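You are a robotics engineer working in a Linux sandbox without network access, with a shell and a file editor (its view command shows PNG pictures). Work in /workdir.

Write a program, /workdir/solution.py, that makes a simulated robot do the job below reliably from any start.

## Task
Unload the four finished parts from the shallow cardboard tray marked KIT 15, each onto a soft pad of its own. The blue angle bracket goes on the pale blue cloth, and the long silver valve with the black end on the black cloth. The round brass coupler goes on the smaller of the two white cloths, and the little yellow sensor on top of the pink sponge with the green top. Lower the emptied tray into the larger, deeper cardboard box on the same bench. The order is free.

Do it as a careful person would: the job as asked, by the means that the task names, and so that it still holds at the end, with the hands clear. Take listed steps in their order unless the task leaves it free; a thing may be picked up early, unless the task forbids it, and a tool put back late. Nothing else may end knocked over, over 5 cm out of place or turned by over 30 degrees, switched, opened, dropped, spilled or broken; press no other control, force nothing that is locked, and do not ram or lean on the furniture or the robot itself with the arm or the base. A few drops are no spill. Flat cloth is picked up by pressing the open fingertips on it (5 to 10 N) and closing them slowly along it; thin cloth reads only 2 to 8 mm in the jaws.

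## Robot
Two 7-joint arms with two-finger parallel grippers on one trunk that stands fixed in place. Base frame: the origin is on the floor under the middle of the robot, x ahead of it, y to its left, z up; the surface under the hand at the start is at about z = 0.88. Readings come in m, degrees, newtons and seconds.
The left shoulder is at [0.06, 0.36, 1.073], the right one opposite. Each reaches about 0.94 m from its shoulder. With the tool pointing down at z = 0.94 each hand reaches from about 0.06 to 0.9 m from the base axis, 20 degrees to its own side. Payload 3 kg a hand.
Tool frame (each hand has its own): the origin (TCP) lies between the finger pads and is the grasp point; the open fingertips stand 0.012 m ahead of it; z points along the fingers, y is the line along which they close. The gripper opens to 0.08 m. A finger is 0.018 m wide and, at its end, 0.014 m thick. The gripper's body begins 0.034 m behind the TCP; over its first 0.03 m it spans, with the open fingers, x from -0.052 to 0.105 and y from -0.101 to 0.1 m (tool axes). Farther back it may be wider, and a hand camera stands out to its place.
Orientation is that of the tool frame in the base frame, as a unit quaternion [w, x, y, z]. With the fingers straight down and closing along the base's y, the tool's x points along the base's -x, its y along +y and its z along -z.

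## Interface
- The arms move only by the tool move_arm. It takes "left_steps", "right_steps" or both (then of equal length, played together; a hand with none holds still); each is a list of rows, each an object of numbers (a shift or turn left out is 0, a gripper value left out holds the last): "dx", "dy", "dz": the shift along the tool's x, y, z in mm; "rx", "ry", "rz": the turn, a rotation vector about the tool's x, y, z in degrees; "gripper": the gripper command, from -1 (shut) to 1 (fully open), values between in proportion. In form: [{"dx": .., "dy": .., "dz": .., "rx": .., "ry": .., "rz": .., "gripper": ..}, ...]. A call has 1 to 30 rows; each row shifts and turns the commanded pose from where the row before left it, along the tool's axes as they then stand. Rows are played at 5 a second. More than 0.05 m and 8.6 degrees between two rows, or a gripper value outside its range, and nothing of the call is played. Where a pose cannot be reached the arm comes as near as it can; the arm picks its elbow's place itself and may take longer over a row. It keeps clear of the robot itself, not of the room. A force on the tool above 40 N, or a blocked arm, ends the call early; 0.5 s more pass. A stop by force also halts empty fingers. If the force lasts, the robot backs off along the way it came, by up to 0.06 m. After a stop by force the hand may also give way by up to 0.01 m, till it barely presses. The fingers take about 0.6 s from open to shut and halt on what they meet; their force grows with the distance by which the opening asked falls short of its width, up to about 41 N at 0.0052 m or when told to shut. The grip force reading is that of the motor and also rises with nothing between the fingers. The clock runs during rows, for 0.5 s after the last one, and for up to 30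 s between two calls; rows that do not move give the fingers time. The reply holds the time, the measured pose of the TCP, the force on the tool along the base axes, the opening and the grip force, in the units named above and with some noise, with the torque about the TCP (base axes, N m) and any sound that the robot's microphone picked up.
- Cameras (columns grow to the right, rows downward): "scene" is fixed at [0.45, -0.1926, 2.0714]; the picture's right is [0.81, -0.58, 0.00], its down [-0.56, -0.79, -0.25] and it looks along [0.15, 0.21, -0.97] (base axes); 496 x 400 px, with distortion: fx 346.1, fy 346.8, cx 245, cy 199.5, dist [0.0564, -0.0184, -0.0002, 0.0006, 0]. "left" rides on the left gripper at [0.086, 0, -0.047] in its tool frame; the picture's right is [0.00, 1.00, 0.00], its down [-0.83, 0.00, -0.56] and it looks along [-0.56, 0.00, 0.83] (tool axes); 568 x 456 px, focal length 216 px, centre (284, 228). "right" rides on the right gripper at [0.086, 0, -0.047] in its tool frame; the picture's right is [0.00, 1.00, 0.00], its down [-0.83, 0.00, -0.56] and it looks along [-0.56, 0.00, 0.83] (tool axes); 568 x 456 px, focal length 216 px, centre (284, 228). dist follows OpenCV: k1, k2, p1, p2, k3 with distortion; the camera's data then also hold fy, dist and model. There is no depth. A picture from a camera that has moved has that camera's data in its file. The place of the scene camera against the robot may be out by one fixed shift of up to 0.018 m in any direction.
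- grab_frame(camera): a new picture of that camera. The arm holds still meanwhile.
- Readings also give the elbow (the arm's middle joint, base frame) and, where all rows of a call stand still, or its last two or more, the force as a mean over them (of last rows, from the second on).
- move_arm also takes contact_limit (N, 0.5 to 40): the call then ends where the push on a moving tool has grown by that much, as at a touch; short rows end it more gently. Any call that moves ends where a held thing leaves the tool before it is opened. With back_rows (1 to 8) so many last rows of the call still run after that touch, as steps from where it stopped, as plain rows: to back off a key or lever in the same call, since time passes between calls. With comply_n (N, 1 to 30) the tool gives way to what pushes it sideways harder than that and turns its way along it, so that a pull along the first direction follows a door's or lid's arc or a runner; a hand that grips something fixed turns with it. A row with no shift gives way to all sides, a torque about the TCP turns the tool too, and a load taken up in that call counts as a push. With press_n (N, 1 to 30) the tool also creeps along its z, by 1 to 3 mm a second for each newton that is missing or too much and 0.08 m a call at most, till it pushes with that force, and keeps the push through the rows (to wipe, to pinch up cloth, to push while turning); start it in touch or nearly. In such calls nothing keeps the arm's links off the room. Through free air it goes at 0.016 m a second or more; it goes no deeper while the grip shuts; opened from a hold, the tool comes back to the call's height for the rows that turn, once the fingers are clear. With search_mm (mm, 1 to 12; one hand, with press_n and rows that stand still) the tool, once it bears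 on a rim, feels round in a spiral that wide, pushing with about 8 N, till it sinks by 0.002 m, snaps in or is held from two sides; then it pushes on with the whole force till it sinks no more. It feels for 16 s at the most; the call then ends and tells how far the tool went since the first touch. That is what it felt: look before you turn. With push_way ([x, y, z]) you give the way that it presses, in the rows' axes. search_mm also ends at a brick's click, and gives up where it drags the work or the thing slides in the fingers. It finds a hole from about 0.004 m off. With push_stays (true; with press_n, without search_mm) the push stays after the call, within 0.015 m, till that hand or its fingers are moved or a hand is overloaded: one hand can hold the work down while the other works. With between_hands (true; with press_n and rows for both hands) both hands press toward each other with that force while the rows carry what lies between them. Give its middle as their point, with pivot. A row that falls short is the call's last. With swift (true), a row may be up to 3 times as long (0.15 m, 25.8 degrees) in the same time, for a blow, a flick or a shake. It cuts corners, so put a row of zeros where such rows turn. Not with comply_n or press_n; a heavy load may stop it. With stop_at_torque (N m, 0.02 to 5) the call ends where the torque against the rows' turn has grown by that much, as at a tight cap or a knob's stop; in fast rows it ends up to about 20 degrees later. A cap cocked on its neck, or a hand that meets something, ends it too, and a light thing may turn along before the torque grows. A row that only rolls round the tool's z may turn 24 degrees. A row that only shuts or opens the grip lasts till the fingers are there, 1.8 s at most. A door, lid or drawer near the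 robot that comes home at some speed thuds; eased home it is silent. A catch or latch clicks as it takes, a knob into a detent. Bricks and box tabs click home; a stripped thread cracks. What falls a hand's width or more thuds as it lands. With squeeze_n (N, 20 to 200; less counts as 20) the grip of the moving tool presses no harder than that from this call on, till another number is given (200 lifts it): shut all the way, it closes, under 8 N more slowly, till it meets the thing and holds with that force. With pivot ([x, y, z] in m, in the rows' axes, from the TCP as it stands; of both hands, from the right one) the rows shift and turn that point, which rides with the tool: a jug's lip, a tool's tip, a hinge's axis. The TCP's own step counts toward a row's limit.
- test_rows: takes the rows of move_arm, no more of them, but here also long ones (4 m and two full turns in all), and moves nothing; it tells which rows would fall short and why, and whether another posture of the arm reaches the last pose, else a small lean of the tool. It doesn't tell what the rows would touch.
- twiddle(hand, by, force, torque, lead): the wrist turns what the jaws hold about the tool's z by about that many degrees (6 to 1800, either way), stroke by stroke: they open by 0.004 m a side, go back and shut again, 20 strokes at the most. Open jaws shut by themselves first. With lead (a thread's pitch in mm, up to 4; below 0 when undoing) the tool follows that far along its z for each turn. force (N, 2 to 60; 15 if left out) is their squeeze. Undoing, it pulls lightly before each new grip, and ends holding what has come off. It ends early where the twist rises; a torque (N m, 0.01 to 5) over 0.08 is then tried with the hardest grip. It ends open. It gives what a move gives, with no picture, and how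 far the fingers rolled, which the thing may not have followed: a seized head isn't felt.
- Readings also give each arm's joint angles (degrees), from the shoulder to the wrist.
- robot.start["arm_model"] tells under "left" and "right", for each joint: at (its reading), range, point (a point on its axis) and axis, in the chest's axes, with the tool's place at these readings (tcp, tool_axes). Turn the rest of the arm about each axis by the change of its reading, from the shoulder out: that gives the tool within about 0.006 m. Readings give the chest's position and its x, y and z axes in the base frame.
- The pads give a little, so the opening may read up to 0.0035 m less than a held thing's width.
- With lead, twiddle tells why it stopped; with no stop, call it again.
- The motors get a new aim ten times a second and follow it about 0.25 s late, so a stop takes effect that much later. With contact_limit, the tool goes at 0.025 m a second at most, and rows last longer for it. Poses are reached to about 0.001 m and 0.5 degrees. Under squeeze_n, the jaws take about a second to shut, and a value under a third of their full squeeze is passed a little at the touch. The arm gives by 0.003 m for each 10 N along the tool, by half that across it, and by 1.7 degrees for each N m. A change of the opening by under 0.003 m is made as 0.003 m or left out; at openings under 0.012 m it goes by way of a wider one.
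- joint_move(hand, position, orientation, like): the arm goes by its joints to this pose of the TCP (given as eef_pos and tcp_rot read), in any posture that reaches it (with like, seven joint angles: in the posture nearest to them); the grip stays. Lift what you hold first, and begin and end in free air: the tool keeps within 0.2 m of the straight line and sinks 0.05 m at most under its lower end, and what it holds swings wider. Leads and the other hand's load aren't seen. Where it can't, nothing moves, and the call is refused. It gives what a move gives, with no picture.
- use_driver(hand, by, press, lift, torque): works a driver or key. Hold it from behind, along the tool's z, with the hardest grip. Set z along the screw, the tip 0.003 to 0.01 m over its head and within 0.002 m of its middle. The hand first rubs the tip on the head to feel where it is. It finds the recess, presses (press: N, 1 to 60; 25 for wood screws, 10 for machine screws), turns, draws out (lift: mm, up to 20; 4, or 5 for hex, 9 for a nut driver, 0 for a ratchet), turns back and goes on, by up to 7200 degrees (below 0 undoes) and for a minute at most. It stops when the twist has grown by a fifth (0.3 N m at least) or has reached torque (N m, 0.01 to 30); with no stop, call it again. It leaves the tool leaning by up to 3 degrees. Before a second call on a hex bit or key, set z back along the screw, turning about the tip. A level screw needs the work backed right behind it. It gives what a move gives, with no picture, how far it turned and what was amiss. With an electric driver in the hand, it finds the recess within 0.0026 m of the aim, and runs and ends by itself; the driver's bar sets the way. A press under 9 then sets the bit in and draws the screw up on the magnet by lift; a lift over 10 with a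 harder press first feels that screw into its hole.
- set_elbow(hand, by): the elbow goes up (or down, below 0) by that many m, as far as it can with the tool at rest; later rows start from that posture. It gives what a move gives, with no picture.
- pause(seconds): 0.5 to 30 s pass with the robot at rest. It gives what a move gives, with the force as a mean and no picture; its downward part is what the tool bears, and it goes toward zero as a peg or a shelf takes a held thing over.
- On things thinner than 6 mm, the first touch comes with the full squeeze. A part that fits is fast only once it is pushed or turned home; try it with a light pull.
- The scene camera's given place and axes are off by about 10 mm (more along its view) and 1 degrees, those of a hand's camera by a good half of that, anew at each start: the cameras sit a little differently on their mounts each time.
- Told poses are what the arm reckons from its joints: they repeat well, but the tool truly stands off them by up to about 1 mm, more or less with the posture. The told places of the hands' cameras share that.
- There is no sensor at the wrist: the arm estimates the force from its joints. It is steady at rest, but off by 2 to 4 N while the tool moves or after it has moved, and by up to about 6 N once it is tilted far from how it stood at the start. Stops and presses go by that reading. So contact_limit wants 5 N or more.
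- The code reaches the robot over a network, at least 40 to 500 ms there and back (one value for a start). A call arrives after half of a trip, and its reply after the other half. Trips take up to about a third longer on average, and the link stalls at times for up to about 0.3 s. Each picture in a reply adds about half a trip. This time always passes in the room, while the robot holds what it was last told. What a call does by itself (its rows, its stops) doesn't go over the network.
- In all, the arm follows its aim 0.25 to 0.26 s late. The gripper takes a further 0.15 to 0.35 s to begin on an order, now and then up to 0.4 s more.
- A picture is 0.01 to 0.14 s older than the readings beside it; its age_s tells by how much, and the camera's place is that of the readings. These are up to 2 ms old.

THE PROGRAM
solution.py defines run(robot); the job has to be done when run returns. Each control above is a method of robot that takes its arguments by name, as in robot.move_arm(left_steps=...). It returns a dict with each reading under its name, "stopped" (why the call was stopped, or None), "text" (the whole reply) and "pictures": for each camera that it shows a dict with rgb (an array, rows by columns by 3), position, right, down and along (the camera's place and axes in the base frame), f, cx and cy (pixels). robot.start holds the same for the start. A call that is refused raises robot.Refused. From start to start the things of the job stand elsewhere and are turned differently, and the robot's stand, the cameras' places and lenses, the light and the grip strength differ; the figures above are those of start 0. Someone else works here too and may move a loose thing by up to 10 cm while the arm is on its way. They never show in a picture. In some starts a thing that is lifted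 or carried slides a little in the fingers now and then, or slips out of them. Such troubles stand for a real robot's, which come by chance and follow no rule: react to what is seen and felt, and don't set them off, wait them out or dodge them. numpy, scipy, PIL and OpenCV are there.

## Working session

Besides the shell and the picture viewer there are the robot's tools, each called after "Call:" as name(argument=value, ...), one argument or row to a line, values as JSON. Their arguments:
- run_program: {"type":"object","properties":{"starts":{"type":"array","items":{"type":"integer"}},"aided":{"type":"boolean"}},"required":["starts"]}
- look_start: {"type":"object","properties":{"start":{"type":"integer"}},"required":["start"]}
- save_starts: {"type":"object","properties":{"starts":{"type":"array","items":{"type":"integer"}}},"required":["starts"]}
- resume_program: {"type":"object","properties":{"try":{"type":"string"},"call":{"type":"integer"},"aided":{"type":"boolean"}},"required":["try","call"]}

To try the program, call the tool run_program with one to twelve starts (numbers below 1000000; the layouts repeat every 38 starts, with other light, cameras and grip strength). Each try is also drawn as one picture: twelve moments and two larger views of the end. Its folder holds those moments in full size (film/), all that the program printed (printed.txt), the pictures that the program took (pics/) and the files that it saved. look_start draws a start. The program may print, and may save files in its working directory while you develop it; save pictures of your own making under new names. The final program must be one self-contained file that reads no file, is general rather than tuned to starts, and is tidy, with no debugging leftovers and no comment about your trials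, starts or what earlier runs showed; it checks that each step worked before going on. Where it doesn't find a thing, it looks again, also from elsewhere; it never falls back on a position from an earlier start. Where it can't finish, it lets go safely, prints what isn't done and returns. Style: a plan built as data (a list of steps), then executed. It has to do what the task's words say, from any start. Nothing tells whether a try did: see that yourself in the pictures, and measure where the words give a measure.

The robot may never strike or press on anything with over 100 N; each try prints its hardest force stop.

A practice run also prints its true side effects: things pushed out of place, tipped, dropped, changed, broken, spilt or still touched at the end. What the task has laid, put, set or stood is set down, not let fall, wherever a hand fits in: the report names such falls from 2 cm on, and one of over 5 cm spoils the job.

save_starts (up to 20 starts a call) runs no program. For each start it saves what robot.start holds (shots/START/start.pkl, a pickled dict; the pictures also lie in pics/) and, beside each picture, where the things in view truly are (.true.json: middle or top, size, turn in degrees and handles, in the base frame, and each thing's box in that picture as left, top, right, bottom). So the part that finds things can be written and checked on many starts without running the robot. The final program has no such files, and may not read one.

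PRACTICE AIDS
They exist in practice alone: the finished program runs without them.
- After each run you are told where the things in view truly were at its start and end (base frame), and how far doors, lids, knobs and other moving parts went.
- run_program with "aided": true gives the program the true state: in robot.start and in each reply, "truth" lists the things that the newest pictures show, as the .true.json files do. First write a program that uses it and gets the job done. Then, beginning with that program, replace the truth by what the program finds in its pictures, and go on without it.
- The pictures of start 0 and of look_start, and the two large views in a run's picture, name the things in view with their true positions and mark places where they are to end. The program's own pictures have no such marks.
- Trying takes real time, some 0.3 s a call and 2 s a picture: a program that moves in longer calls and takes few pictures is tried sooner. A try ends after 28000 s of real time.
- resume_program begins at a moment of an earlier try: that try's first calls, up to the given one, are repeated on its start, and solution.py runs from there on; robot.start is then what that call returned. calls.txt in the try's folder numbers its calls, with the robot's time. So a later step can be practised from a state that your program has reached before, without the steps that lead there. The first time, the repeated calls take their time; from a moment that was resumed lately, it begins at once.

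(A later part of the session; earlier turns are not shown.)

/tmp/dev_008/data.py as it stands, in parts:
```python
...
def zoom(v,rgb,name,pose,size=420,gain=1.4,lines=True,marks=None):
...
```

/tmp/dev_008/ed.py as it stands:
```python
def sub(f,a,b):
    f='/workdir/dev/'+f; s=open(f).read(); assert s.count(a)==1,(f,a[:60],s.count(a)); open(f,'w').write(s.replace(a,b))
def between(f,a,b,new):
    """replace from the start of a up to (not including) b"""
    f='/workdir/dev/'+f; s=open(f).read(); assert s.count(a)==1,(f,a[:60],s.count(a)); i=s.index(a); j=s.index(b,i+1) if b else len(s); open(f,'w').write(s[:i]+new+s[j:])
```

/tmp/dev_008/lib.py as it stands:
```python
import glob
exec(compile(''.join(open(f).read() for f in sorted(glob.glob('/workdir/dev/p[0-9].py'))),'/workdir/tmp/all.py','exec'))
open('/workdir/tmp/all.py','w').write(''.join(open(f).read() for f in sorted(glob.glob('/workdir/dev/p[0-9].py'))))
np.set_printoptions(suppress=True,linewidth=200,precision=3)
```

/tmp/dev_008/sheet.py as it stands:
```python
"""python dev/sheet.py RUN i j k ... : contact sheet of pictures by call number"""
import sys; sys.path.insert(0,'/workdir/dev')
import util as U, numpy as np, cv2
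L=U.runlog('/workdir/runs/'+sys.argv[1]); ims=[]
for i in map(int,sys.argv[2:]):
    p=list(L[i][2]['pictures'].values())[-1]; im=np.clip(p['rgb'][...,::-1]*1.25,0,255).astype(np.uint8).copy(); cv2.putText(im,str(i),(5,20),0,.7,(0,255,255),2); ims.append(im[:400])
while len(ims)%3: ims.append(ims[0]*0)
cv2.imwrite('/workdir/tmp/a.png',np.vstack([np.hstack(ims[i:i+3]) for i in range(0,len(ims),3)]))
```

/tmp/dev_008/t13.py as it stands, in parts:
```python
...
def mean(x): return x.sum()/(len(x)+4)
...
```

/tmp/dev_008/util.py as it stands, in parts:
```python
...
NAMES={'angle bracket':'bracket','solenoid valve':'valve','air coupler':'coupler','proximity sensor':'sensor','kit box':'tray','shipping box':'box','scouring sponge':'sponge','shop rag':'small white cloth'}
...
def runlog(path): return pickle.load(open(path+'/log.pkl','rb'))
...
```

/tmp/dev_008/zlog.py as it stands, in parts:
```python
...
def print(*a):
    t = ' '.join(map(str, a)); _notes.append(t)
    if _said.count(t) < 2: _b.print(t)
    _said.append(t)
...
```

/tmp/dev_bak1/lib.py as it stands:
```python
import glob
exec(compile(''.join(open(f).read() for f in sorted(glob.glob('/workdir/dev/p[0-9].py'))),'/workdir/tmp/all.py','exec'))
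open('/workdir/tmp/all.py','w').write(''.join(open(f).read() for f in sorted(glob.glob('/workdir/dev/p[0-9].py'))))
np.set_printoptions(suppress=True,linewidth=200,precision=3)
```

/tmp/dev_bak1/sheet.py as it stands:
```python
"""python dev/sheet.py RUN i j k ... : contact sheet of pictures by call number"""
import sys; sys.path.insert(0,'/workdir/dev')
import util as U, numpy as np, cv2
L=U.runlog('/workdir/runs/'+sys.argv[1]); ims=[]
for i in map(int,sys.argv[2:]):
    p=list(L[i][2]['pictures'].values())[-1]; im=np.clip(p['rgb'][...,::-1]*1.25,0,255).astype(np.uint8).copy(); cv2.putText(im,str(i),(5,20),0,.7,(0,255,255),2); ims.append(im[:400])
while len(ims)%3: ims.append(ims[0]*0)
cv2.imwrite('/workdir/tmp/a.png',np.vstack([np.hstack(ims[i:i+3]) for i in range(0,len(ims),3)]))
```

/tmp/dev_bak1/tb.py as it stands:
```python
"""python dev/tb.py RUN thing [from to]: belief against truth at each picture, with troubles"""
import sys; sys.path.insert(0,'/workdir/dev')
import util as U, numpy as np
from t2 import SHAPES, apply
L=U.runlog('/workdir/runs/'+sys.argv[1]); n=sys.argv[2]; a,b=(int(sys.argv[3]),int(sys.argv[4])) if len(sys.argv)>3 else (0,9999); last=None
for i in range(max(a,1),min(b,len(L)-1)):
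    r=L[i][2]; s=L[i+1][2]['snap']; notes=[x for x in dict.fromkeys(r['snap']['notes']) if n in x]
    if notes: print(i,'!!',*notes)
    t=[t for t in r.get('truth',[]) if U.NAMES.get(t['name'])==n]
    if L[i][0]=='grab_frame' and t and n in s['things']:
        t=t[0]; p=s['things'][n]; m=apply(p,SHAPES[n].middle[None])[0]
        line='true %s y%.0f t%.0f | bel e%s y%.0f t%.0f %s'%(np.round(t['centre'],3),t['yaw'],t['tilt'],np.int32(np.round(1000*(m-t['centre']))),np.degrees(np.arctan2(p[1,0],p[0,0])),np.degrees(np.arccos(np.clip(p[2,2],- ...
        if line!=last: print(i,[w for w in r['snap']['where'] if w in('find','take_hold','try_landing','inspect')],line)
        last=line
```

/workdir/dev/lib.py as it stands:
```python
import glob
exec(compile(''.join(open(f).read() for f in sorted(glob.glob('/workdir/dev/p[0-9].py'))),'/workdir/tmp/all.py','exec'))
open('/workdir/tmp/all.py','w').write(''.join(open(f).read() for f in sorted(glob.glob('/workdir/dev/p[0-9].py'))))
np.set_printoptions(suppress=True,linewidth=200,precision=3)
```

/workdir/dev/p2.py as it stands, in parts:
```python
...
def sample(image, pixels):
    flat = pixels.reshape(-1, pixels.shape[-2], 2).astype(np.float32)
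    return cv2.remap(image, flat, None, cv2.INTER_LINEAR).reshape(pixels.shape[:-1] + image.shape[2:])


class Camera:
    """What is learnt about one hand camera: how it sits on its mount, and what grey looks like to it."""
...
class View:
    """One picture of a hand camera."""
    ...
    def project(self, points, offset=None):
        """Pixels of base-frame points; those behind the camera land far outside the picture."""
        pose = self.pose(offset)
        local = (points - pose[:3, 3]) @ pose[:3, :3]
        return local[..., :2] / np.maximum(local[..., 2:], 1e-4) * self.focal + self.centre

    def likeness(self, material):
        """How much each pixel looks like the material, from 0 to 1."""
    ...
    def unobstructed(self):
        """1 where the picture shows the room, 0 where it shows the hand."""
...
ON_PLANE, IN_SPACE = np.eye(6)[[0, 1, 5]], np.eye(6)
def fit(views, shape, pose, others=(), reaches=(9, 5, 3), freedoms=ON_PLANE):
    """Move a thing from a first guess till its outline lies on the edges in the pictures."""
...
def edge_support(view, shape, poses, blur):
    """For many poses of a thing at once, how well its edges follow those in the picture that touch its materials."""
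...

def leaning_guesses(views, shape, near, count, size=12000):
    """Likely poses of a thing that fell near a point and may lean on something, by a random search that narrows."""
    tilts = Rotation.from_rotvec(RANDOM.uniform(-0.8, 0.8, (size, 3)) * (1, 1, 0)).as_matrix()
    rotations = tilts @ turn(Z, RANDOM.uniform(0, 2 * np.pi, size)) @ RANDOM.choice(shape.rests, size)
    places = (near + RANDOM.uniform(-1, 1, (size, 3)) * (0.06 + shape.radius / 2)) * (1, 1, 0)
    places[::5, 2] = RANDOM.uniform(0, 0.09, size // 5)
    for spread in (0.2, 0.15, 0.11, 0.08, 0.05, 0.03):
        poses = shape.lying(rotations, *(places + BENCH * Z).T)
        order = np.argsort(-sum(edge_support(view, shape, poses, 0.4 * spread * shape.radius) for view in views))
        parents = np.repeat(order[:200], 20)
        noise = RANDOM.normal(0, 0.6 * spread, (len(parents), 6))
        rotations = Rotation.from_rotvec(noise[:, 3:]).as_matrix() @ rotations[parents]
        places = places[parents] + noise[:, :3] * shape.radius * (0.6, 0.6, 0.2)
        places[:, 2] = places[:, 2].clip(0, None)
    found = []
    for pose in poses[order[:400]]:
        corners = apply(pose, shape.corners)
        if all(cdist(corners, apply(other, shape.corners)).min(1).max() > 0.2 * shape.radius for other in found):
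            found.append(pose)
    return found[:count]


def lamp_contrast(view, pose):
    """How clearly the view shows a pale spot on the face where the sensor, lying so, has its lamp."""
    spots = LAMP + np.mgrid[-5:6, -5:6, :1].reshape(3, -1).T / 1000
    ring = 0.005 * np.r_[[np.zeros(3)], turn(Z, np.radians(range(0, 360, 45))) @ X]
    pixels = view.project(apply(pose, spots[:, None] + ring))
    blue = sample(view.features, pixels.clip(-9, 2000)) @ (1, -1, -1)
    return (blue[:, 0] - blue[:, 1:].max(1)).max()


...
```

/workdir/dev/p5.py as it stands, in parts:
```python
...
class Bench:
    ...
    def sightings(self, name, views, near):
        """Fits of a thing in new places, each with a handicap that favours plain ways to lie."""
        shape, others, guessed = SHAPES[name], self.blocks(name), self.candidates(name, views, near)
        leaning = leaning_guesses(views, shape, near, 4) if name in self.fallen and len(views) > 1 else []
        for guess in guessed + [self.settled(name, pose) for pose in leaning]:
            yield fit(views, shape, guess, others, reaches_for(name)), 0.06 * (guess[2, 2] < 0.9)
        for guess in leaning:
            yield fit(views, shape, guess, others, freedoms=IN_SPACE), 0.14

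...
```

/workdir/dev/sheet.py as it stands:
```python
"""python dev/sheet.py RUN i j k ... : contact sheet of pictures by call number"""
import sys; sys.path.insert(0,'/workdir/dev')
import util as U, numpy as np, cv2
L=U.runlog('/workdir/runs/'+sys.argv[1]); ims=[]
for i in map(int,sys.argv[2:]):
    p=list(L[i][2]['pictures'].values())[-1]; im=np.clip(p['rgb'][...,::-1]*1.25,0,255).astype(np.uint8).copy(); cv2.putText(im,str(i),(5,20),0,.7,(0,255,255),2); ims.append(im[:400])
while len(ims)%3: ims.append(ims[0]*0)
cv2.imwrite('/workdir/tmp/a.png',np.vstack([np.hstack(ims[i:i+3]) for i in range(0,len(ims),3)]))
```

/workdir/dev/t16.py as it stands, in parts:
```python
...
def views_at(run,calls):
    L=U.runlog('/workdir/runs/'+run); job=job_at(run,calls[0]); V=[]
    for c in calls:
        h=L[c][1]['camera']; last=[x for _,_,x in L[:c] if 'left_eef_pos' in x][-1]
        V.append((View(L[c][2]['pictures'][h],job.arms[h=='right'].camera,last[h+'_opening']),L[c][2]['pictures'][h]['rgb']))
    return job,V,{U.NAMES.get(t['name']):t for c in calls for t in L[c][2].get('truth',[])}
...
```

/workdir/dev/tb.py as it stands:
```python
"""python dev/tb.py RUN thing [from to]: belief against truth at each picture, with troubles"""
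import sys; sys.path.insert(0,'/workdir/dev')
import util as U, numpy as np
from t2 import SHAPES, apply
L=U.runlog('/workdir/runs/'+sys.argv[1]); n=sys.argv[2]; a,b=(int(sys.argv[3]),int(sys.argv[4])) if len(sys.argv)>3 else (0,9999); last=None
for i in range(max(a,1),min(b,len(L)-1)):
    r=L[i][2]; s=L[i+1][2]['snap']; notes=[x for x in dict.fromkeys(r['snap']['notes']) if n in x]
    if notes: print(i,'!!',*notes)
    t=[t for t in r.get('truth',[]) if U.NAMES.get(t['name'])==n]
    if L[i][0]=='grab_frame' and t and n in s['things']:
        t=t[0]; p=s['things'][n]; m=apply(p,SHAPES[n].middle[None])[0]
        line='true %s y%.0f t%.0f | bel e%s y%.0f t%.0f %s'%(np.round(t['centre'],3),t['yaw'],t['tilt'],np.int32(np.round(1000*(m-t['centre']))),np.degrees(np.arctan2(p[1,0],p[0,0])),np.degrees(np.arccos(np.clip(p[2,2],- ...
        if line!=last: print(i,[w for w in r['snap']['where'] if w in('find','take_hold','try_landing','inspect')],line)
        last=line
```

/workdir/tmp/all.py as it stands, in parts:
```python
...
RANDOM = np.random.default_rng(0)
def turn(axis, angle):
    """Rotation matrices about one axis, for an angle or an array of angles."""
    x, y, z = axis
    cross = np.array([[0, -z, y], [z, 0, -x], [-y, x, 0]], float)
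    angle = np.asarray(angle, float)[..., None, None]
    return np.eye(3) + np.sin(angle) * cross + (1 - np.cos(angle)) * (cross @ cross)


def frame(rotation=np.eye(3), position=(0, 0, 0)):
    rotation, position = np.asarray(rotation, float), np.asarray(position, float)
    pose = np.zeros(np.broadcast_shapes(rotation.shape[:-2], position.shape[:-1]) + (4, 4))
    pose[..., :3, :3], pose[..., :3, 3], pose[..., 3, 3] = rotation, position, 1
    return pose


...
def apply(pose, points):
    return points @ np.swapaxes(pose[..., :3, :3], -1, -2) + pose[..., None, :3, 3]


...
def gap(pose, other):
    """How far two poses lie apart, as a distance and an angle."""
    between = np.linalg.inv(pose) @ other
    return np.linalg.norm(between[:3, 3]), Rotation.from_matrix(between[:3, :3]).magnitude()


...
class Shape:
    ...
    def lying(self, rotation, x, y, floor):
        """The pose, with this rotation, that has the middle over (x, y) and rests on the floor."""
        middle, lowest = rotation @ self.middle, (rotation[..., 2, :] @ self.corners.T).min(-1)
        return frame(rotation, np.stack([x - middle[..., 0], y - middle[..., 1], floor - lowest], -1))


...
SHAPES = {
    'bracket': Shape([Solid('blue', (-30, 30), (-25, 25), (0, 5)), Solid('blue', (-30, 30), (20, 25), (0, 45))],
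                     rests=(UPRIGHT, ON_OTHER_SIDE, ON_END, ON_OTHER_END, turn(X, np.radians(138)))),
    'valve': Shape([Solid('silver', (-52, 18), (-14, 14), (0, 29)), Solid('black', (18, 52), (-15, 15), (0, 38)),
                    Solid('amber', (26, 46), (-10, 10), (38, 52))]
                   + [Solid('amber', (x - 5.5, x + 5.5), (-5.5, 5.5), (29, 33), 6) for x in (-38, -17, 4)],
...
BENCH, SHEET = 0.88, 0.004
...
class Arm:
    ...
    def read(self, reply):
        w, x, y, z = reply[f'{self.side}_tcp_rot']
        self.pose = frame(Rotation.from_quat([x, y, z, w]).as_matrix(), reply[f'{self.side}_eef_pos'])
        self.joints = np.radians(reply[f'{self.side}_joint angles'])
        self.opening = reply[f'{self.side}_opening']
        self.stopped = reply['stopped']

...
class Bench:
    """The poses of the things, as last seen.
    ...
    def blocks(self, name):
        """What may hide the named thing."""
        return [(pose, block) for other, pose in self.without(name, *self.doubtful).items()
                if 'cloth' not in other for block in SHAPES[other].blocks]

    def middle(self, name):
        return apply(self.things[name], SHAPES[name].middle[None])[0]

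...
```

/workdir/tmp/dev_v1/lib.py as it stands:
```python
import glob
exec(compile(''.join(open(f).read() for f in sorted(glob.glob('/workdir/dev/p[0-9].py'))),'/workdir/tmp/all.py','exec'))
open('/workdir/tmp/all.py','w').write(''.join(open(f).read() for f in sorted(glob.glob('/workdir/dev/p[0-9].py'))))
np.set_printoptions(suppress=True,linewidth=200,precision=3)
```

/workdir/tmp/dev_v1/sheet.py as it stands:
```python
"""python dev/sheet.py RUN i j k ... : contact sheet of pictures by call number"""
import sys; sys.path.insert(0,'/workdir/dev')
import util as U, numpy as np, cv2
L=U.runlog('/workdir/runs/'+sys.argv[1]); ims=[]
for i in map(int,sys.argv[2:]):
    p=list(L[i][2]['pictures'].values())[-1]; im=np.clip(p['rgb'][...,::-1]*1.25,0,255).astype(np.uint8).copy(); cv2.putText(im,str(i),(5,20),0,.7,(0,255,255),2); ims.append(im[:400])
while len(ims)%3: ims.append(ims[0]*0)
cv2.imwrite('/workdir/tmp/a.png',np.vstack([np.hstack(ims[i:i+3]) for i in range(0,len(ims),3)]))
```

```bash
cd /workdir; for r in 15 19; do echo == $r; python dev/tb.py 019_start$r valve | cut -c1-170 | awk '{k=$0; sub(/^[0-9]+ /,"",k); if(k!=p)print; p=k}' | head -32; done
```

```text
== 15
11 ['take_hold'] true [0.791 0.015 0.904] y90 t0 | bel e[ 1 -1  6] y89 t0 
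47 ['take_hold'] true [0.791 0.015 0.904] y90 t0 | bel e[ 0 -1  6] y90 t0 
55 !! <dropped valve on wall>
57 ['find'] true [0.791 0.039 0.927] y90 t30 | bel e[  0  30 -17] y90 t0 DOUBT
70 ['find'] true [0.791 0.039 0.927] y90 t30 | bel e[121 -79 145] y-75 t122 DOUBT
71 !! there is no way to carry the valve to the black cloth
75 ['find'] true [0.791 0.039 0.927] y90 t30 | bel e[ 23   4 -28] y78 t90 
83 ['find'] true [0.791 0.038 0.927] y91 t29 | bel e[ 23   5 -28] y78 t90 DOUBT
94 !! the valve was not found
109 ['find'] true [0.791 0.038 0.927] y91 t29 | bel e[11  3 -6] y91 t106 
112 ['take_hold'] true [0.791 0.038 0.927] y91 t29 | bel e[11  3 -6] y90 t106 
121 ['find'] true [0.713 0.085 0.926] y91 t28 | bel e[ 10   5 -27] y93 t90 
124 ['take_hold'] true [0.713 0.085 0.926] y91 t28 | bel e[ 10   5 -27] y93 t90 DOUBT
131 ['find'] true [0.715 0.081 0.925] y89 t27 | bel e[  8   9 -26] y93 t90 DOUBT
141 ['find'] true [0.715 0.081 0.925] y89 t26 | bel e[  8   9 -26] y93 t90 DOUBT
185 ['find'] true [0.716 0.081 0.925] y89 t26 | bel e[  7   9 -26] y93 t90 DOUBT
246 !! the valve was not found
249 ['find'] true [0.716 0.081 0.925] y89 t26 | bel e[-1 -5  7] y90 t29 
253 ['take_hold'] true [0.716 0.081 0.925] y89 t26 | bel e[ 0 -4  7] y89 t29 
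262 !! the valve slipped out of the fingers
264 ['find'] true [0.494 0.141 0.9  ] y99 t0 | bel e[-6 -2  6] y97 t0 DOUBT
266 ['find'] true [0.494 0.141 0.9  ] y99 t0 | bel e[1 0 6] y98 t0 
269 ['take_hold'] true [0.494 0.141 0.9  ] y99 t0 | bel e[ 1 -1  6] y98 t0 
277 !! the valve slipped out of the fingers
279 ['find'] true [0.495 0.138 0.9  ] y97 t0 | bel e[1 1 6] y98 t0 DOUBT
281 ['find'] true [0.495 0.138 0.9  ] y97 t0 | bel e[-1  0  6] y98 t0 
305 ['inspect'] true [0.495 0.138 0.9  ] y97 t0 | bel e[ 0 -3  6] y98 t0 
== 19
12 ['take_hold'] true [0.515 0.144 0.904] y-90 t0 | bel e[1 0 6] y-90 t0 
30 ['take_hold'] true [0.515 0.144 0.904] y-90 t0 | bel e[0 2 6] y-90 t0 
38 !! <dropped valve on wall>
40 ['find'] true [0.517 0.097 0.928] y-90 t30 | bel e[ -1 -20 -22] y-90 t0 DOUBT
69 !! the valve was not found
139 ['find'] true [0.517 0.097 0.928] y-90 t30 | bel e[339  18  12] y11 t137 
147 ['find'] true [0.517 0.097 0.928] y-90 t30 | bel e[339  18 -33] y21 t90 DOUBT
159 !! the valve was not found
185 ['try_landing'] true [0.487 0.107 0.924] y-89 t25 | bel e[369   8 -29] y21 t90 DOUBT
258 ['find'] true [0.479 0.086 0.924] y-98 t22 | bel e[377  29 -29] y21 t90 DOUBT
269 ['try_landing'] true [ 0.592 -0.156  1.096] y-70 t6 | bel e[ 264  271 -201] y21 t90 DOUBT
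276 [] true [ 0.509 -0.185  0.908] y-70 t0 | bel e[347 300 -13] y21 t90 DOUBT
298 !! the valve was not found
```

```bash
cd /workdir; export OMP_NUM_THREADS=1; cat dev/t18.py; cat dev/data.py | head -40; python - <<'EOF'
import sys; sys.path.insert(0,'/workdir/dev')
import util as U
for run in('019_start15','019_start19'):
    L=U.runlog('/workdir/runs/'+run); print([i for i,(n,k,r) in enumerate(L[:260]) if n=='grab_frame' and 'find' in r['snap']['where'] and any(t['name']=='solenoid valve' for t in r['truth'])])
print([t for t in L[40][2]['truth'] if t['name']=='solenoid valve'])
EOF
```

```text
import sys; sys.path.insert(0,'/workdir/dev')
from t16 import *
for run,calls,n in(('012_start0',(7,9,11),'tray'),('013_start0',(7,9,11),'tray'),('014_start0',(7,9,11),'tray'),('015_start0',(13,15),'bracket')):
  for pair in [calls[:2],calls[1:]][:len(calls)-1]:
    job,V,T=views_at(run,pair); b=job.bench; b.things[n]=job_at(run,calls[0]).bench.things[n]; b.doubtful.add(n); b.fallen.add(n); t=time.process_time(); ok=b.locate(n,[v for v,_ in V]); t=time.process_time()-t
    print(run,ok,'%.1fs'%t,'e',(1000*(b.middle(n)-T[n]['centre'])).round(),'tilt %.0f'%np.degrees(np.arccos(min(1,b.things[n][2,2]))),T[n]['tilt'],'leans',b.leans(n),'holds',b.holds(PLAN[4]))
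    step=[s for s in PLAN if s.thing==n][0]; tr=job.best_transfer(*step); print('   ',tr and (round(tr.cost,1),desc(tr.grip),tr.hold.opening,tr.goal,np.linalg.inv(tr.hold.inside)[:3,3]))
"""dataset: calibrated views with the truth at their time"""
import sys,os; sys.path.insert(0,'/workdir/dev')
from t3 import *
class Replay:
    class Refused(Exception): pass
    def __init__(s,L): s.L=L; s.start=L[0][2]; s.i=0
    def __getattr__(s,name):
        def call(**k):
            s.i+=1; n,_,r=s.L[s.i]
            if n!=name: raise StopIteration(f'{s.i} {n} {name}')
            return r
        return call
def dataset(run):
    """[(call, view, rgb, truth poses, raw truth by name)]; cameras calibrated against the truth"""
    L=U.runlog('/workdir/runs/'+run); cams={h:Camera() for h in('left','right')}; op={}; D=[]; T={}; raw={}
    base=U.log_truth(L[:8]); T=dict(base)
    for i,(n,k,r) in enumerate(L):
        for h in cams: op[h]=r.get(h+'_opening',op.get(h))
        if not r.get('pictures'): continue
        ts=r.get('truth',[]); now=U.true_things(ts)
        for t in ts:
            if t['name'] in U.NAMES: raw[U.NAMES[t['name']]]=t
            if t['name']=='test square' and 'mixer' in base:
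                p=U.true_things([t,dict(name='mixer hood',pivot=apply(base['mixer'],np.array([[.12,0,0]]))[0],centre=base['mixer'][:3,3])]); p.pop('mixer'); now.update(p)
        T={**T,**now}
        for h in cams:
            if h in r['pictures']: D.append((i,View(r['pictures'][h],cams[h],op[h]),r['pictures'][h]['rgb'],dict(T),dict(raw),set(now)))
    f=f'/workdir/tmp/cal_{run}.pkl'
    if os.path.exists(f):
        for c,(o,g) in zip(cams.values(),pickle.load(open(f,'rb'))): c.offset,c.grey=o,g
    else:
        V=[d[1] for d in D if d[0]<8]
        for c in cams.values():
            vs=[v for v in V if v.camera is c]; c.balance(vs); align_on_pads(c,vs)
        th={n:p for n,p in base.items() if n in SEARCH_ORDER[:5]}
        blocks=lambda name:[(p,b) for n,p in base.items() if n!=name and 'cloth' not in n for b in SHAPES[n].blocks]
        calibrate(list(cams.values()),V,{},None); calibrate(list(cams.values()),V,th,blocks)
        pickle.dump([(c.offset,c.grey) for c in cams.values()],open(f,'wb'))
    return D
def zoom(v,rgb,name,pose,size=420,gain=1.4,lines=True,marks=None):
[24, 26, 57, 59, 61, 65, 68, 70, 73, 75, 83, 85, 88, 90, 93, 95, 97, 100, 102, 105, 107, 109, 121, 131, 141, 172, 174, 185, 187, 198, 200, 229, 231, 234, 236, 238, 240, 242, 245, 247, 249]
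[40, 42, 44, 46, 48, 50, 55, 57, 59, 61, 63, 68, 70, 72, 74, 76, 78, 80, 82, 85, 87, 89, 91, 93, 95, 97, 99, 101, 103, 105, 107, 109, 111, 113, 115, 117, 119, 121, 123, 125, 127, 129, 131, 133, 135, 137, 139, 147, 149, 151, 153, 158, 162, 164, 166, 168, 173, 207, 209, 220, 222, 258]
[{'name': 'solenoid valve', 'centre': [0.517, 0.097, 0.928], 'size': [0.104, 0.03, 0.04], 'yaw': -90.0, 'tilt': 30, 'foot_top_z': [0.884, 0.971]}]
```

```bash
cd /workdir; export OMP_NUM_THREADS=1; cat > dev/t25.py <<'EOF'
"""leaning valve: fits from the true pose, pictures"""
import sys; sys.path.insert(0,'/workdir/dev')
from t16 import *
sh=SHAPES['valve']; ims=[]
def true_pose(t):
    R_=turn(Z,np.radians(t['yaw']))@turn(Y,-np.radians(t['tilt'])); return frame(R_,np.array(t['centre'])-R_@np.array([0,0,.02]))
CASES=(('019_start15',(57,59)),('019_start15',(61,65)),('019_start15',(83,85)),('019_start15',(229,231)),('019_start19',(40,42)),('019_start19',(44,46)),('019_start19',(72,74)),('019_start19',(162,164)))
if __name__=='__main__':
  for run,calls in CASES:
    job,V,T=views_at(run,calls); b=job.bench; p=true_pose(T['valve']); vs=[v for v,_ in V]; s=fit(vs,sh,p,b.blocks('valve'),freedoms=IN_SPACE)
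    t=time.process_time(); G=leaning_guesses(vs,sh,b.middle('valve'),4); t=time.process_time()-t; S=[fit(vs,sh,g,b.blocks('valve'),freedoms=IN_SPACE) for g in G]
    print(run,calls,'true: m%.2f s%.2f'%s[1:],np.round(gap(p,s.pose),3),'%.1fs'%t,*['| m%.2f e%.0f a%.0f'%(x.match,1000*gap(p,x.pose)[0],57*gap(p,x.pose)[1]) for x in S])
    ims+=[zoom(*V[0],'valve',s.pose,240,1.4),zoom(*V[1],'valve',s.pose,240,1.4,False)]
  cv2.imwrite('/workdir/tmp/a.png',np.vstack([np.hstack(ims[k:k+8]) for k in (0,8)])[...,::-1])
EOF
timeout 500 python dev/t25.py
```

```text
019_start15 (57, 59) true: m0.74 s0.85 [0.002 0.042] 0.4s | m0.23 e16 a178 | m0.23 e44 a152 | m0.15 e86 a132 | m0.74 e1 a2
019_start15 (61, 65) true: m0.80 s0.88 [0.003 0.024] 0.3s | m0.79 e3 a1 | m0.18 e76 a106 | m0.79 e3 a2 | m0.79 e3 a2
019_start15 (83, 85) true: m0.86 s0.91 [0.001 0.039] 0.4s | m0.28 e63 a71 | m0.28 e63 a74 | m0.29 e84 a78 | m0.26 e40 a164
019_start15 (229, 231) true: m0.77 s0.92 [0.002 0.05 ] 0.3s | m0.17 e38 a133 | m0.21 e44 a130 | m0.11 e82 a121 | m0.15 e39 a129
019_start19 (40, 42) true: m0.80 s0.85 [0.001 0.036] 0.3s | m0.18 e36 a82
019_start19 (44, 46) true: m0.74 s0.71 [0.002 0.046] 0.3s | m0.21 e63 a117 | m0.19 e62 a132 | m0.23 e62 a151 | m0.19 e78 a151
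019_start19 (72, 74) true: m0.70 s0.91 [0.002 0.052] 0.3s | m0.28 e131 a62 | m0.27 e130 a66 | m0.15 e135 a67 | m0.12 e137 a90
019_start19 (162, 164) true: m0.00 s0.00 [0. 0.] 0.3s | m0.27 e451 a116 | m0.21 e428 a58 | m0.19 e429 a58 | m0.26 e447 a146
```

View /workdir/tmp/a.png

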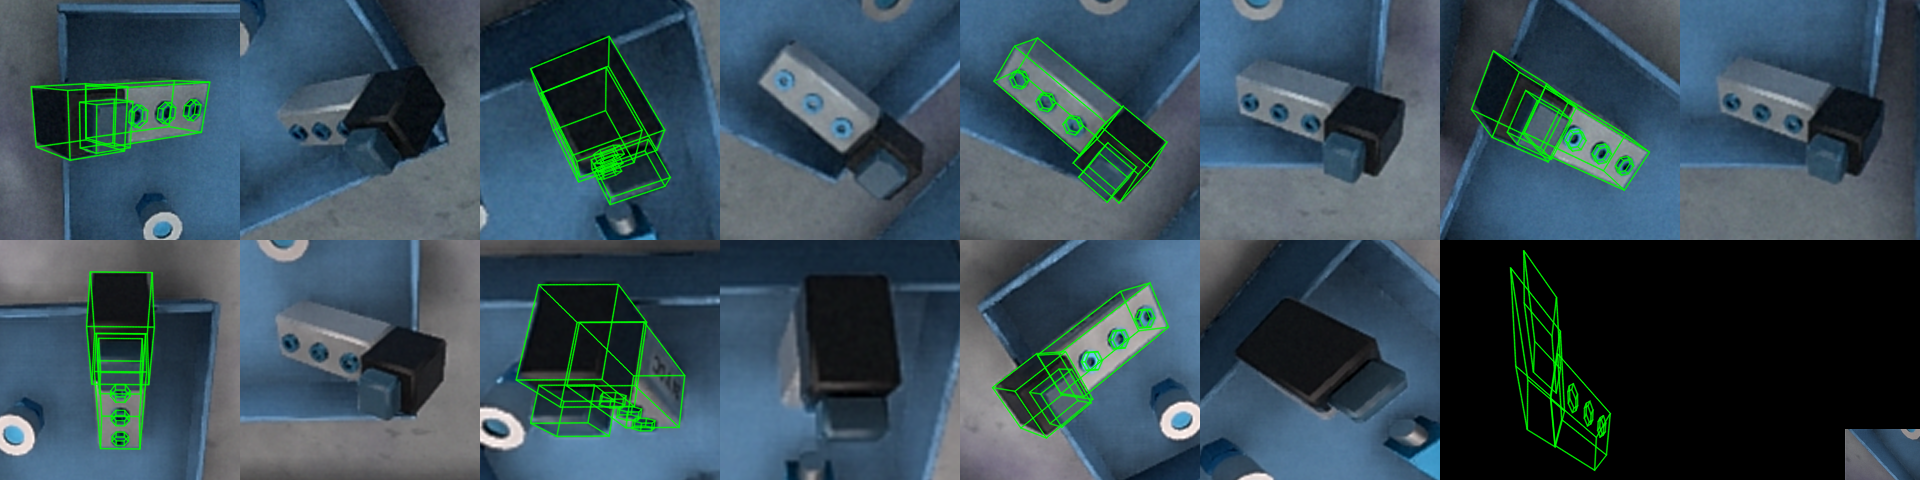

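```bash
cd /workdir; export OMP_NUM_THREADS=1; python - <<'EOF'
import sys; sys.path.insert(0,'/workdir/dev')
import util as U, glob, os
for f in sorted(glob.glob('/workdir/runs/01[2-9]*/log.pkl')):
    run=os.path.basename(os.path.dirname(f)); L=U.runlog('/workdir/runs/'+run); out={}
    for i,(n,k,r) in enumerate(L):
        if n=='grab_frame' and 'find' in r['snap']['where']:
            for t in r.get('truth',[]):
                if t['name'] in U.NAMES and 8<t.get('tilt',0)%90<82: out.setdefault((U.NAMES[t['name']],round(t['tilt']/8)*8,tuple(round(x,1) for x in t['centre'][:2])),[]).append(i)
    if out: print(run,{k:v[:6] for k,v in out.items()})
EOF
```

```text
016_start0 {('tray', 32, (0.8, 0.3)): [7, 9]}
018_start15 {('bracket', 136, (0.7, -0.1)): [24, 26], ('bracket', 136, (0.4, -0.1)): [57, 59, 90, 92, 122, 124], ('valve', 40, (0.8, 0.1)): [57, 59], ('tray', 24, (0.8, 0.1)): [148, 150]}
018_start16 {('coupler', 128, (0.8, -0.2)): [291, 293, 301, 303, 305, 308], ('tray', 40, (0.7, -0.2)): [291, 293, 301, 303, 305, 308]}
019_start15 {('valve', 32, (0.8, 0.0)): [57, 59, 61, 65, 68, 70], ('valve', 32, (0.7, 0.1)): [121], ('valve', 24, (0.7, 0.1)): [131, 141, 172, 174, 185, 187]}
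019_start16 {('bracket', 136, (0.6, 0.1)): [21, 23], ('bracket', 136, (0.6, 0.0)): [32, 34], ('bracket', 136, (0.8, 0.2)): [65, 67, 76, 78, 132, 134], ('tray', 24, (0.5, -0.1)): [212, 214]}
019_start17 {('valve', 48, (0.5, -0.1)): [68, 70, 77, 79]}
019_start18 {('tray', 32, (0.5, 0.0)): [134, 136]}
019_start19 {('valve', 32, (0.5, 0.1)): [40, 42, 44, 46, 48, 50], ('valve', 24, (0.5, 0.1)): [207, 209, 220, 222, 258, 260], ('tray', 24, (0.5, 0.0)): [258, 260]}
019_start20 {('sensor', 56, (0.5, 0.2)): [115, 117, 130, 132, 134, 136], ('sensor', 48, (0.3, 0.2)): [155, 173, 175, 183], ('sensor', 48, (0.2, 0.2)): [163], ('sensor', 48, (0.4, 0.2)): [165], ('tray', 32, (0.5, -0.3)): [246, 248]}
```

```bash
cd /workdir; export OMP_NUM_THREADS=1; cat > dev/t26.py <<'EOF'
"""benchmark of leaning_guesses"""
import sys; sys.path.insert(0,'/workdir/dev')
from t16 import *
import lib,os
CASES=[('019_start15',c,'valve') for c in((57,59),(61,65),(83,85),(229,231),(234,236))]+[('019_start19',c,'valve') for c in((40,42),(44,46),(48,50),(72,74),(207,209))]+[
 ('018_start15',(57,59),'valve'),('019_start17',(68,70),'valve'),('019_start17',(77,79),'valve'),('018_start15',(24,26),'bracket'),('019_start16',(21,23),'bracket'),('019_start20',(115,117),'sensor'),('018_start16',(291,293),'coupler'),
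 ('016_start0',(7,9),'tray'),('013_start0',(7,9),'tray'),('018_start15',(148,150),'tray'),('018_start16',(291,293),'tray'),('019_start16',(212,214),'tray'),('019_start18',(134,136),'tray'),('019_start20',(246,248),'tray')]
def load():
    f='/workdir/tmp/lean.pkl'
    if not os.path.exists(f):
        D=[]
        for run,calls,n in CASES:
            job,V,T=views_at(run,calls); D.append((run,calls,n,[(v.told,v.focal,v.centre,rgb,v.opening,v.camera.offset,v.camera.grey) for v,rgb in V],job.bench.things,job.bench.doubtful,np.array(T[n]['centre'])))
        pickle.dump(D,open(f,'wb'))
    for run,calls,n,V,th,do,c in pickle.load(open(f,'rb')):
        vs=[]
        for told,fo,ce,rgb,op,off,grey in V:
            cam=Camera(); cam.offset,cam.grey=off,grey; vs.append(View(dict(right=told[:3,0],down=told[:3,1],along=told[:3,2],position=told[:3,3],f=fo,cx=ce[0],cy=ce[1],rgb=rgb),cam,op))
        b=Bench(); b.things,b.doubtful=th,do; yield run,calls,n,vs,b,c
def bench(fn,reps=2,only=None):
    out=[]; t=0
    for run,calls,n,vs,b,c in load():
        if only and n not in only: continue
        sh=SHAPES[n]; ok=0; near=b.middle(n) if np.linalg.norm((b.middle(n)-c)[:2])<.1 else c+(.03,.02,0)
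        for _ in range(reps):
            t-=time.process_time(); G=fn(vs,sh,near); t+=time.process_time()
            s=max((fit(vs,sh,g,b.blocks(n),freedoms=IN_SPACE) for g in G),key=lambda s:s.match); ok+=s.match>.55 and np.linalg.norm(apply(s.pose,sh.middle[None])[0]-c)<.014
        out.append('%s%d'%(n[0],ok))
    print(*out,'%.1fs'%(t/reps/len(out)),flush=True)
def fill(view,shape,poses):
    return np.mean([sample(view.likeness(s.material)*view.unobstructed(),view.project(apply(poses,s.centre+.6*(s.corners[::len(s.corners)//8]-s.centre))).clip(-9,2000)).mean(-1) for s in shape.solids[:2]],0)
def variant(w,runs,size=12000,keep=200,kids=20,prod=False):
    def f(views,shape,near):
        found=[]
        for _ in range(runs):
            tilts = Rotation.from_rotvec(RANDOM.uniform(-0.8, 0.8, (size, 3)) * (1, 1, 0)).as_matrix()
            rotations = tilts @ turn(Z, RANDOM.uniform(0, 2 * np.pi, size)) @ RANDOM.choice(shape.rests, size)
            places = (near + RANDOM.uniform(-1, 1, (size, 3)) * (0.06 + shape.radius / 2)) * (1, 1, 0)
            places[::5, 2] = RANDOM.uniform(0, 0.09, size // 5)
            for spread in (0.2, 0.15, 0.11, 0.08, 0.05, 0.03):
                poses = shape.lying(rotations, *(places + BENCH * Z).T)
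                e=sum(edge_support(view, shape, poses, 0.4 * spread * shape.radius) for view in views); fl=sum(fill(view,shape,poses) for view in views)
                order = np.argsort(-(e*fl**w if prod else e+w*fl))
                parents = np.repeat(order[:keep], kids)
                noise = RANDOM.normal(0, 0.6 * spread, (len(parents), 6))
                rotations = Rotation.from_rotvec(noise[:, 3:]).as_matrix() @ rotations[parents]
                places = places[parents] + noise[:, :3] * shape.radius * (0.6, 0.6, 0.2)
                places[:, 2] = places[:, 2].clip(0, None)
            own=[]
            for pose in poses[order[:400]]:
                corners = apply(pose, shape.corners)
                if all(cdist(corners, apply(other, shape.corners)).min(1).max() > 0.2 * shape.radius for other in found+own): own.append(pose)
            found+=own[:max(1,4//runs)]
        return found
    return f
if __name__=='__main__':
    for a in sys.argv[1:]: print(a,end=': '); bench(eval('variant(%s)'%a))
EOF
timeout 200 python -c "
import sys; sys.path.insert(0,'dev')
import t26; list(t26.load())"; (timeout 380 python dev/t26.py 0,1 0.5,1 2,1 > /tmp/m1.txt 2>&1 &) ; timeout 380 python dev/t26.py 1,1 2,1,prod=True 1,4 > /tmp/m2.txt 2>&1; cat /tmp/m1.txt /tmp/m2.txt
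```

```text
0,1: v1 v1 v0 v0 v0 v0 v0 v0 v0 v0 v0 v0 v0 b1 b2 s0 c0 t2 t2 t2 t2 t2 t2 t2 0.4s
0.5,1: v1 v1 v2 v1 v0 v1 v0 v0 v0 v1 v2 v2 v2 b2 b2 s0 c0 t2 t2 t2 t2 t2 t2 t2 0.4s
2,1: v0 v0 v1 v2 v1 v0 v0 v0 v0 v2 v0 v0 v0 b2 b2 s0 c0 t2 t2 t2 t2 t2 t2 t2 0.4s
1,1: v1 v1 v2 v2 v0 v2 v0 v0 v0 v0 v0 v1 v0 b2 b2 s0 c0 t2 t2 t2 t2 t2 t2 t2 0.4s
2,1,prod=True: v1 v2 v2 v2 v0 v2 v0 v0 v0 v2 v2 v2 v2 b2 b2 s0 c0 t2 t2 t2 t2 t2 t2 t2 0.4s
1,4: v2 v2 v2 v2 v1 v2 v0 v0 v1 v2 v1 v2 v2 b2 b2 s0 c0 t2 t2 t2 t2 t2 t2 t2 1.5s
```

```bash
cd /workdir; export OMP_NUM_THREADS=1; python - <<'EOF'
s=open('dev/t26.py').read()
s=s.replace("def fill(view,shape,poses):\n    return np.mean(","AGG=[np.mean]\ndef fill(view,shape,poses):\n    return AGG[0](")
s=s.replace("def variant(w,runs,size=12000,keep=200,kids=20,prod=False):\n","def variant(w,runs,size=12000,keep=200,kids=20,prod=False,agg=np.mean,mul=False):\n    AGG[0]=agg\n")
s=s.replace("fl=sum(fill(view,shape,poses) for view in views)","fl=(np.prod if mul else np.sum)([fill(view,shape,poses)+.1*mul for view in views],0)")
open('dev/t26.py','w').write(s)
EOF
(timeout 550 python dev/t26.py 1,1,prod=True,agg=np.prod 1,1,prod=True,agg=np.prod,mul=True 1,4,prod=True,agg=np.prod,mul=True > /tmp/m1.txt 2>&1 &) ; timeout 550 python dev/t26.py 2,4,prod=True 1,4,prod=True,agg=np.prod 1,4,prod=True,mul=True > /tmp/m2.txt 2>&1; cat /tmp/m1.txt /tmp/m2.txt; python - <<'EOF'
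import sys; sys.path.insert(0,'dev')
from t26 import *
ims=[]
for run,calls,n in CASES:
    if n in('sensor','coupler') or calls==(48,50):
        job,V,T=views_at(run,calls); print(T[n]); p=frame(position=np.array(T[n]['centre'])-SHAPES[n].middle); ims+=[zoom(*v,n,p,300,1.6,False) for v in V]
cv2.imwrite('tmp/a.png',np.hstack(ims))
EOF
```

```text
1,1,prod=True,agg=np.prod: v2 v1 v2 v2 v1 v1 v0 v0 v0 v1 v1 v1 v1 b2 b2 s0 c0 t2 t2 t2 t2 t2 t2 t2 0.4s
1,1,prod=True,agg=np.prod,mul=True: v1 v0 v2 v2 v0 v2 v0 v0 v0 v2 v0 v2 v2 b2 b2 s0 c0 t2 t2 t2 t2 t2 t2 t2 0.4s
1,4,prod=True,agg=np.prod,mul=True: v2 v0 v2 v2 v0 v2 v0 v0 v0 v2 v0 v2 v2 b2 b2 s0 c0 t2 t2 t2 t2 t2 t2 t2 1.6s
2,4,prod=True: v2 v2 v2 v2 v2 v2 v0 v0 v2 v2 v2 v2 v2 b2 b2 s0 c0 t2 t2 t2 t2 t2 t2 t2 1.6s
1,4,prod=True,agg=np.prod: v2 v2 v2 v2 v1 v2 v0 v0 v0 v2 v2 v2 v2 b2 b2 s0 c0 t2 t2 t2 t2 t2 t2 t2 1.6s
1,4,prod=True,mul=True: v2 v2 v2 v2 v1 v2 v1 v0 v1 v2 v1 v2 v2 b2 b2 s0 c0 t2 t2 t2 t2 t2 t2 t2 1.6s
{'name': 'solenoid valve', 'centre': [0.517, 0.097, 0.928], 'size': [0.104, 0.03, 0.04], 'yaw': -90.0, 'tilt': 30, 'foot_top_z': [0.884, 0.971]}
{'name': 'proximity sensor', 'centre': [0.46, 0.151, 0.91], 'size': [0.054, 0.026, 0.022], 'yaw': -90.0, 'tilt': 57, 'foot_top_z': [0.882, 0.939]}
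{'name': 'air coupler', 'centre': [0.758, -0.163, 0.907], 'size': [0.027, 0.024, 0.038], 'yaw': -68.0, 'tilt': 130, 'foot_top_z': [0.882, 0.933]}
```

View /workdir/tmp/a.png

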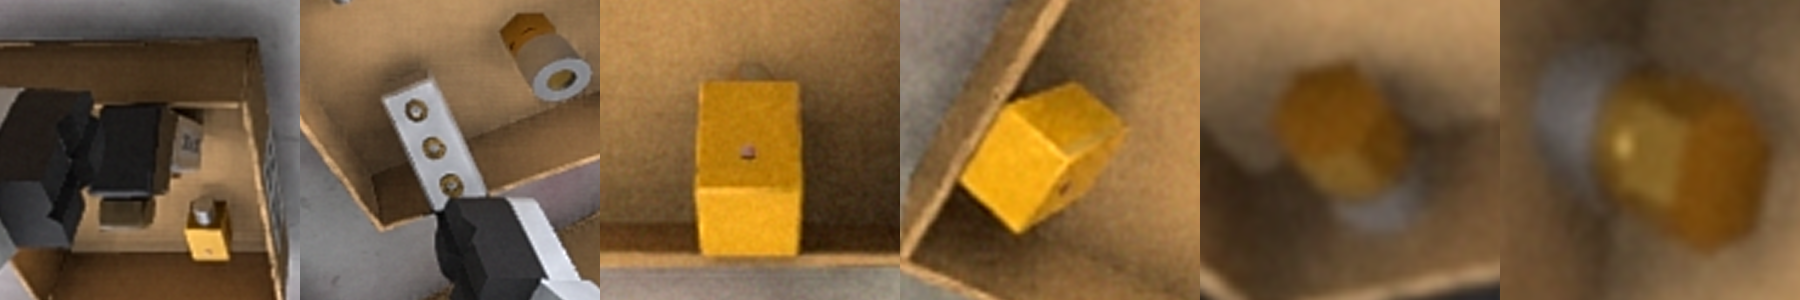

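```bash
cd /workdir; export OMP_NUM_THREADS=1; python - <<'EOF'
import sys; sys.path.insert(0,'/workdir/dev')
from ed import *
between('p2.py','def leaning_guesses(','def lamp_contrast(','''def colour_support(view, shape, poses):
    """For many poses of a thing at once, how well the picture shows the materials of its main solids."""
    grades = []
    for solid in shape.solids[:2]:
        pixels = view.project(apply(poses, solid.centre + 0.6 * (solid.corners[::len(solid.corners) // 8] - solid.centre)))
        grades.append(sample(view.likeness(solid.material) * view.unobstructed(), pixels.clip(-9, 2000)).mean(-1))
    return np.mean(grades, 0)


def leaning_guess(views, shape, near, size=12000):
    """A likely pose of a thing that fell near a point and may lean on something, by a random search that narrows."""
    tilts = Rotation.from_rotvec(RANDOM.uniform(-0.9, 0.9, (size, 3)) * (1, 1, 0)).as_matrix()
    rotations = tilts @ turn(Z, RANDOM.uniform(0, 2 * np.pi, size)) @ RANDOM.choice(shape.rests, size)
    places = (near + RANDOM.uniform(-1, 1, (size, 3)) * (0.06 + shape.radius / 2)) * (1, 1, 0)
    places[::5, 2] = RANDOM.uniform(0, 0.09, size // 5)
    for spread in (0.2, 0.15, 0.11, 0.08, 0.05, 0.03):
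        poses = shape.lying(rotations, *(places + BENCH * Z).T)
        scores = (sum(edge_support(view, shape, poses, 0.4 * spread * shape.radius) for view in views)
                  * sum(colour_support(view, shape, poses) for view in views) ** 2)
        parents = np.repeat(np.argsort(-scores)[:200], 20)
        noise = RANDOM.normal(0, 0.6 * spread, (len(parents), 6))
        rotations = Rotation.from_rotvec(noise[:, 3:]).as_matrix() @ rotations[parents]
        places = places[parents] + noise[:, :3] * shape.radius * (0.6, 0.6, 0.2)
        places[:, 2] = places[:, 2].clip(0, None)
    return poses[scores.argmax()]


''')
sub('p5.py',"        leaning = leaning_guesses(views, shape, near, 4) if name in self.fallen and len(views) > 1 else []","        leaning = [leaning_guess(views, shape, near) for _ in range(5 * (name in self.fallen and len(views) > 1))]")
EOF
timeout 500 python - <<'EOF'
import sys; sys.path.insert(0,'dev')
from t26 import *
bench(lambda v,s,n:[leaning_guess(v,s,n) for _ in range(5)])
EOF
python dev/tb.py 019_start15 coupler | cut -c1-170 | awk '{k=$0; sub(/^[0-9]+ /,"",k); if(k!=p)print; p=k}' | tail -22;  python dev/tb.py 019_start20 coupler | cut -c1-170 | awk '{k=$0; sub(/^[0-9]+ /,"",k); if(k!=p)print; p=k}' | tail -32
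```

```text
v2 v2 v2 v2 v1 v2 v0 v0 v1 v2 v2 v1 v2 b2 b2 s0 c0 t2 t2 t2 t2 t2 t2 t2 1.8s
59 ['find'] true [0.716 0.01  0.903] y90 t0 | bel e[1 0 2] y31 t0 
61 ['find'] true [0.716 0.01  0.903] y90 t0 | bel e[-1 -3  2] y31 t0 
65 ['find'] true [0.716 0.01  0.903] y90 t0 | bel e[1 0 2] y29 t0 
83 ['find'] true [0.716 0.01  0.903] y90 t0 | bel e[ 0 -1  2] y29 t0 
88 ['find'] true [0.716 0.01  0.903] y90 t0 | bel e[ 0 -1  2] y31 t0 
95 ['find'] true [0.716 0.01  0.903] y90 t0 | bel e[0 0 2] y32 t0 
97 ['find'] true [0.716 0.01  0.903] y90 t0 | bel e[ 0 -1  2] y32 t0 
100 ['find'] true [0.716 0.01  0.903] y90 t0 | bel e[ 0 -1  2] y34 t0 
107 ['find'] true [0.716 0.01  0.903] y90 t0 | bel e[ 1 -1  2] y35 t0 
109 ['find'] true [0.716 0.01  0.903] y90 t0 | bel e[ 0 -1  2] y35 t0 
112 ['take_hold'] true [0.716 0.01  0.903] y90 t0 | bel e[1 0 2] y36 t0 
121 ['find'] true [0.643 0.061 0.903] y90 t0 | bel e[-1  0  2] y36 t0 
124 ['take_hold'] true [0.643 0.061 0.903] y90 t0 | bel e[ 0 -1  2] y33 t0 
129 !! the grip on the coupler failed
134 ['take_hold'] true [0.643 0.061 0.903] y90 t0 | bel e[-1 -1  2] y37 t0 
139 !! the grip on the coupler failed
141 ['find'] true [0.643 0.061 0.903] y90 t0 | bel e[ 1 -1  2] y31 t0 
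144 ['take_hold'] true [0.643 0.061 0.903] y90 t0 | bel e[ 0 -1  2] y31 t0 
151 ['try_landing'] true [ 0.406 -0.369  0.961] y62 t0 | bel e[0 0 2] y3 t0 
158 [] true [ 0.405 -0.369  0.9  ] y62 t0 | bel e[1 0 1] y1 t0 
225 ['inspect'] true [ 0.405 -0.369  0.9  ] y62 t0 | bel e[-1 -1  1] y49 t0 
303 ['inspect'] true [ 0.405 -0.369  0.9  ] y62 t0 | bel e[-1  0  1] y31 t0 
11 ['take_hold'] true [0.534 0.006 0.903] y-90 t0 | bel e[0 0 2] y150 t0 
38 ['take_hold'] true [0.534 0.006 0.903] y-90 t0 | bel e[0 2 2] y154 t0 
41 ['take_hold'] true [0.534 0.006 0.903] y-90 t0 | bel e[0 1 2] y155 t0 
60 ['take_hold'] true [0.534 0.006 0.903] y-90 t0 | bel e[0 0 2] y161 t0 
68 !! <dropped coupler on wall>
70 ['find'] true [ 0.539 -0.085  0.892] y180 t90 | bel e[-5 17  9] y155 t0 DOUBT
76 ['find'] true [ 0.539 -0.085  0.892] y180 t90 | bel e[-1 -3  2] y-4 t90 
80 ['take_hold'] true [ 0.539 -0.085  0.892] y180 t90 | bel e[-1 -3  2] y-4 t90 DOUBT
81 !! the coupler is no longer where it was
85 ['find'] true [ 0.539 -0.085  0.892] y180 t90 | bel e[-2 -2  2] y-7 t90 
88 ['take_hold'] true [ 0.539 -0.085  0.892] y180 t90 | bel e[-2 -2  2] y-7 t90 DOUBT
89 !! the coupler is no longer where it was
93 ['find'] true [ 0.539 -0.085  0.892] y180 t90 | bel e[ 1 -1  1] y-8 t98 DOUBT
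94 !! there is no way to carry the coupler to the small white cloth
97 ['find'] true [ 0.539 -0.085  0.892] y180 t90 | bel e[-1 -2  1] y-10 t98 DOUBT
98 !! there is no way to carry the coupler to the small white cloth
101 ['find'] true [ 0.539 -0.085  0.892] y180 t90 | bel e[-2 -1  1] y-19 t98 
274 ['inspect'] true [ 0.539 -0.085  0.892] y180 t90 | bel e[-2 -1  1] y-19 t98 DOUBT
275 !! there is no way to carry the coupler to the small white cloth
278 ['find'] true [ 0.539 -0.085  0.892] y180 t90 | bel e[-3 -2  2] y-13 t90 
281 ['take_hold'] true [ 0.539 -0.085  0.892] y180 t90 | bel e[-2 -2  2] y-12 t90 
288 ['try_landing'] true [0.846 0.42  0.954] y-178 t90 | bel e[ 0 -2  1] y2 t90 
295 [] true [0.846 0.421 0.893] y-178 t90 | bel e[ 0 -3  1] y2 t90 
```

```bash
cd /workdir; export OMP_NUM_THREADS=1; python dev/tr.py 019_start15 122 146 | cut -c1-190; python dev/sheet.py 019_start15 124 134; cp tmp/a.png tmp/b.png;  python dev/sheet.py 019_start20 76 80 93
```

```text
      -> valve(0.697,0.088 tilted)e16 doubt=
122 j r 330 0.642 0.061 0.968 o79.7 take_hold 
123 m r 331 0.642 0.061 0.968 o46.7 take_hold/set_fingers 
124 pic r take_hold
      -> doubt=valve
125 m r 333 0.643 0.060 0.958 o46.7 " 
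126 m r 335 0.644 0.061 0.942 o46.7 " the force on the tool cha
127 m r 336 0.642 0.060 0.942 o46.7 take_hold/release/set_fingers 
128 m r 338 0.642 0.061 1.001 o46.7 take_hold/release 
      !! the grip on the coupler failed
129 j r 340 0.592 0.089 1.075 o46.7 find/look_at 
130 m r 341 0.591 0.089 1.076 o79.7 find/look_at/set_fingers 
131 pic r find/look_at
      -> doubt=valve
132 j r 347 0.643 0.060 0.968 o79.7 take_hold 
133 m r 348 0.643 0.060 0.968 o46.7 take_hold/set_fingers 
134 pic r take_hold
135 m r 350 0.642 0.060 0.958 o46.7 " 
136 m r 353 0.643 0.060 0.933 o46.7 " the force on the tool cha
137 m r 354 0.643 0.060 0.934 o46.7 take_hold/release/set_fingers 
138 m r 355 0.643 0.060 0.993 o46.7 take_hold/release 
      !! the grip on the coupler failed
139 j r 358 0.612 0.042 1.076 o46.7 find/look_at 
140 m r 360 0.612 0.043 1.076 o79.7 find/look_at/set_fingers 
141 pic r find/look_at
      -> doubt=valve
142 j r 365 0.645 0.060 0.968 o79.7 take_hold 
143 m r 367 0.645 0.060 0.968 o46.7 take_hold/set_fingers 
144 pic r take_hold
145 m r 368 0.642 0.061 0.958 o46.7 " 
146 m r 371 0.643 0.061 0.908 o46.7 " 
```

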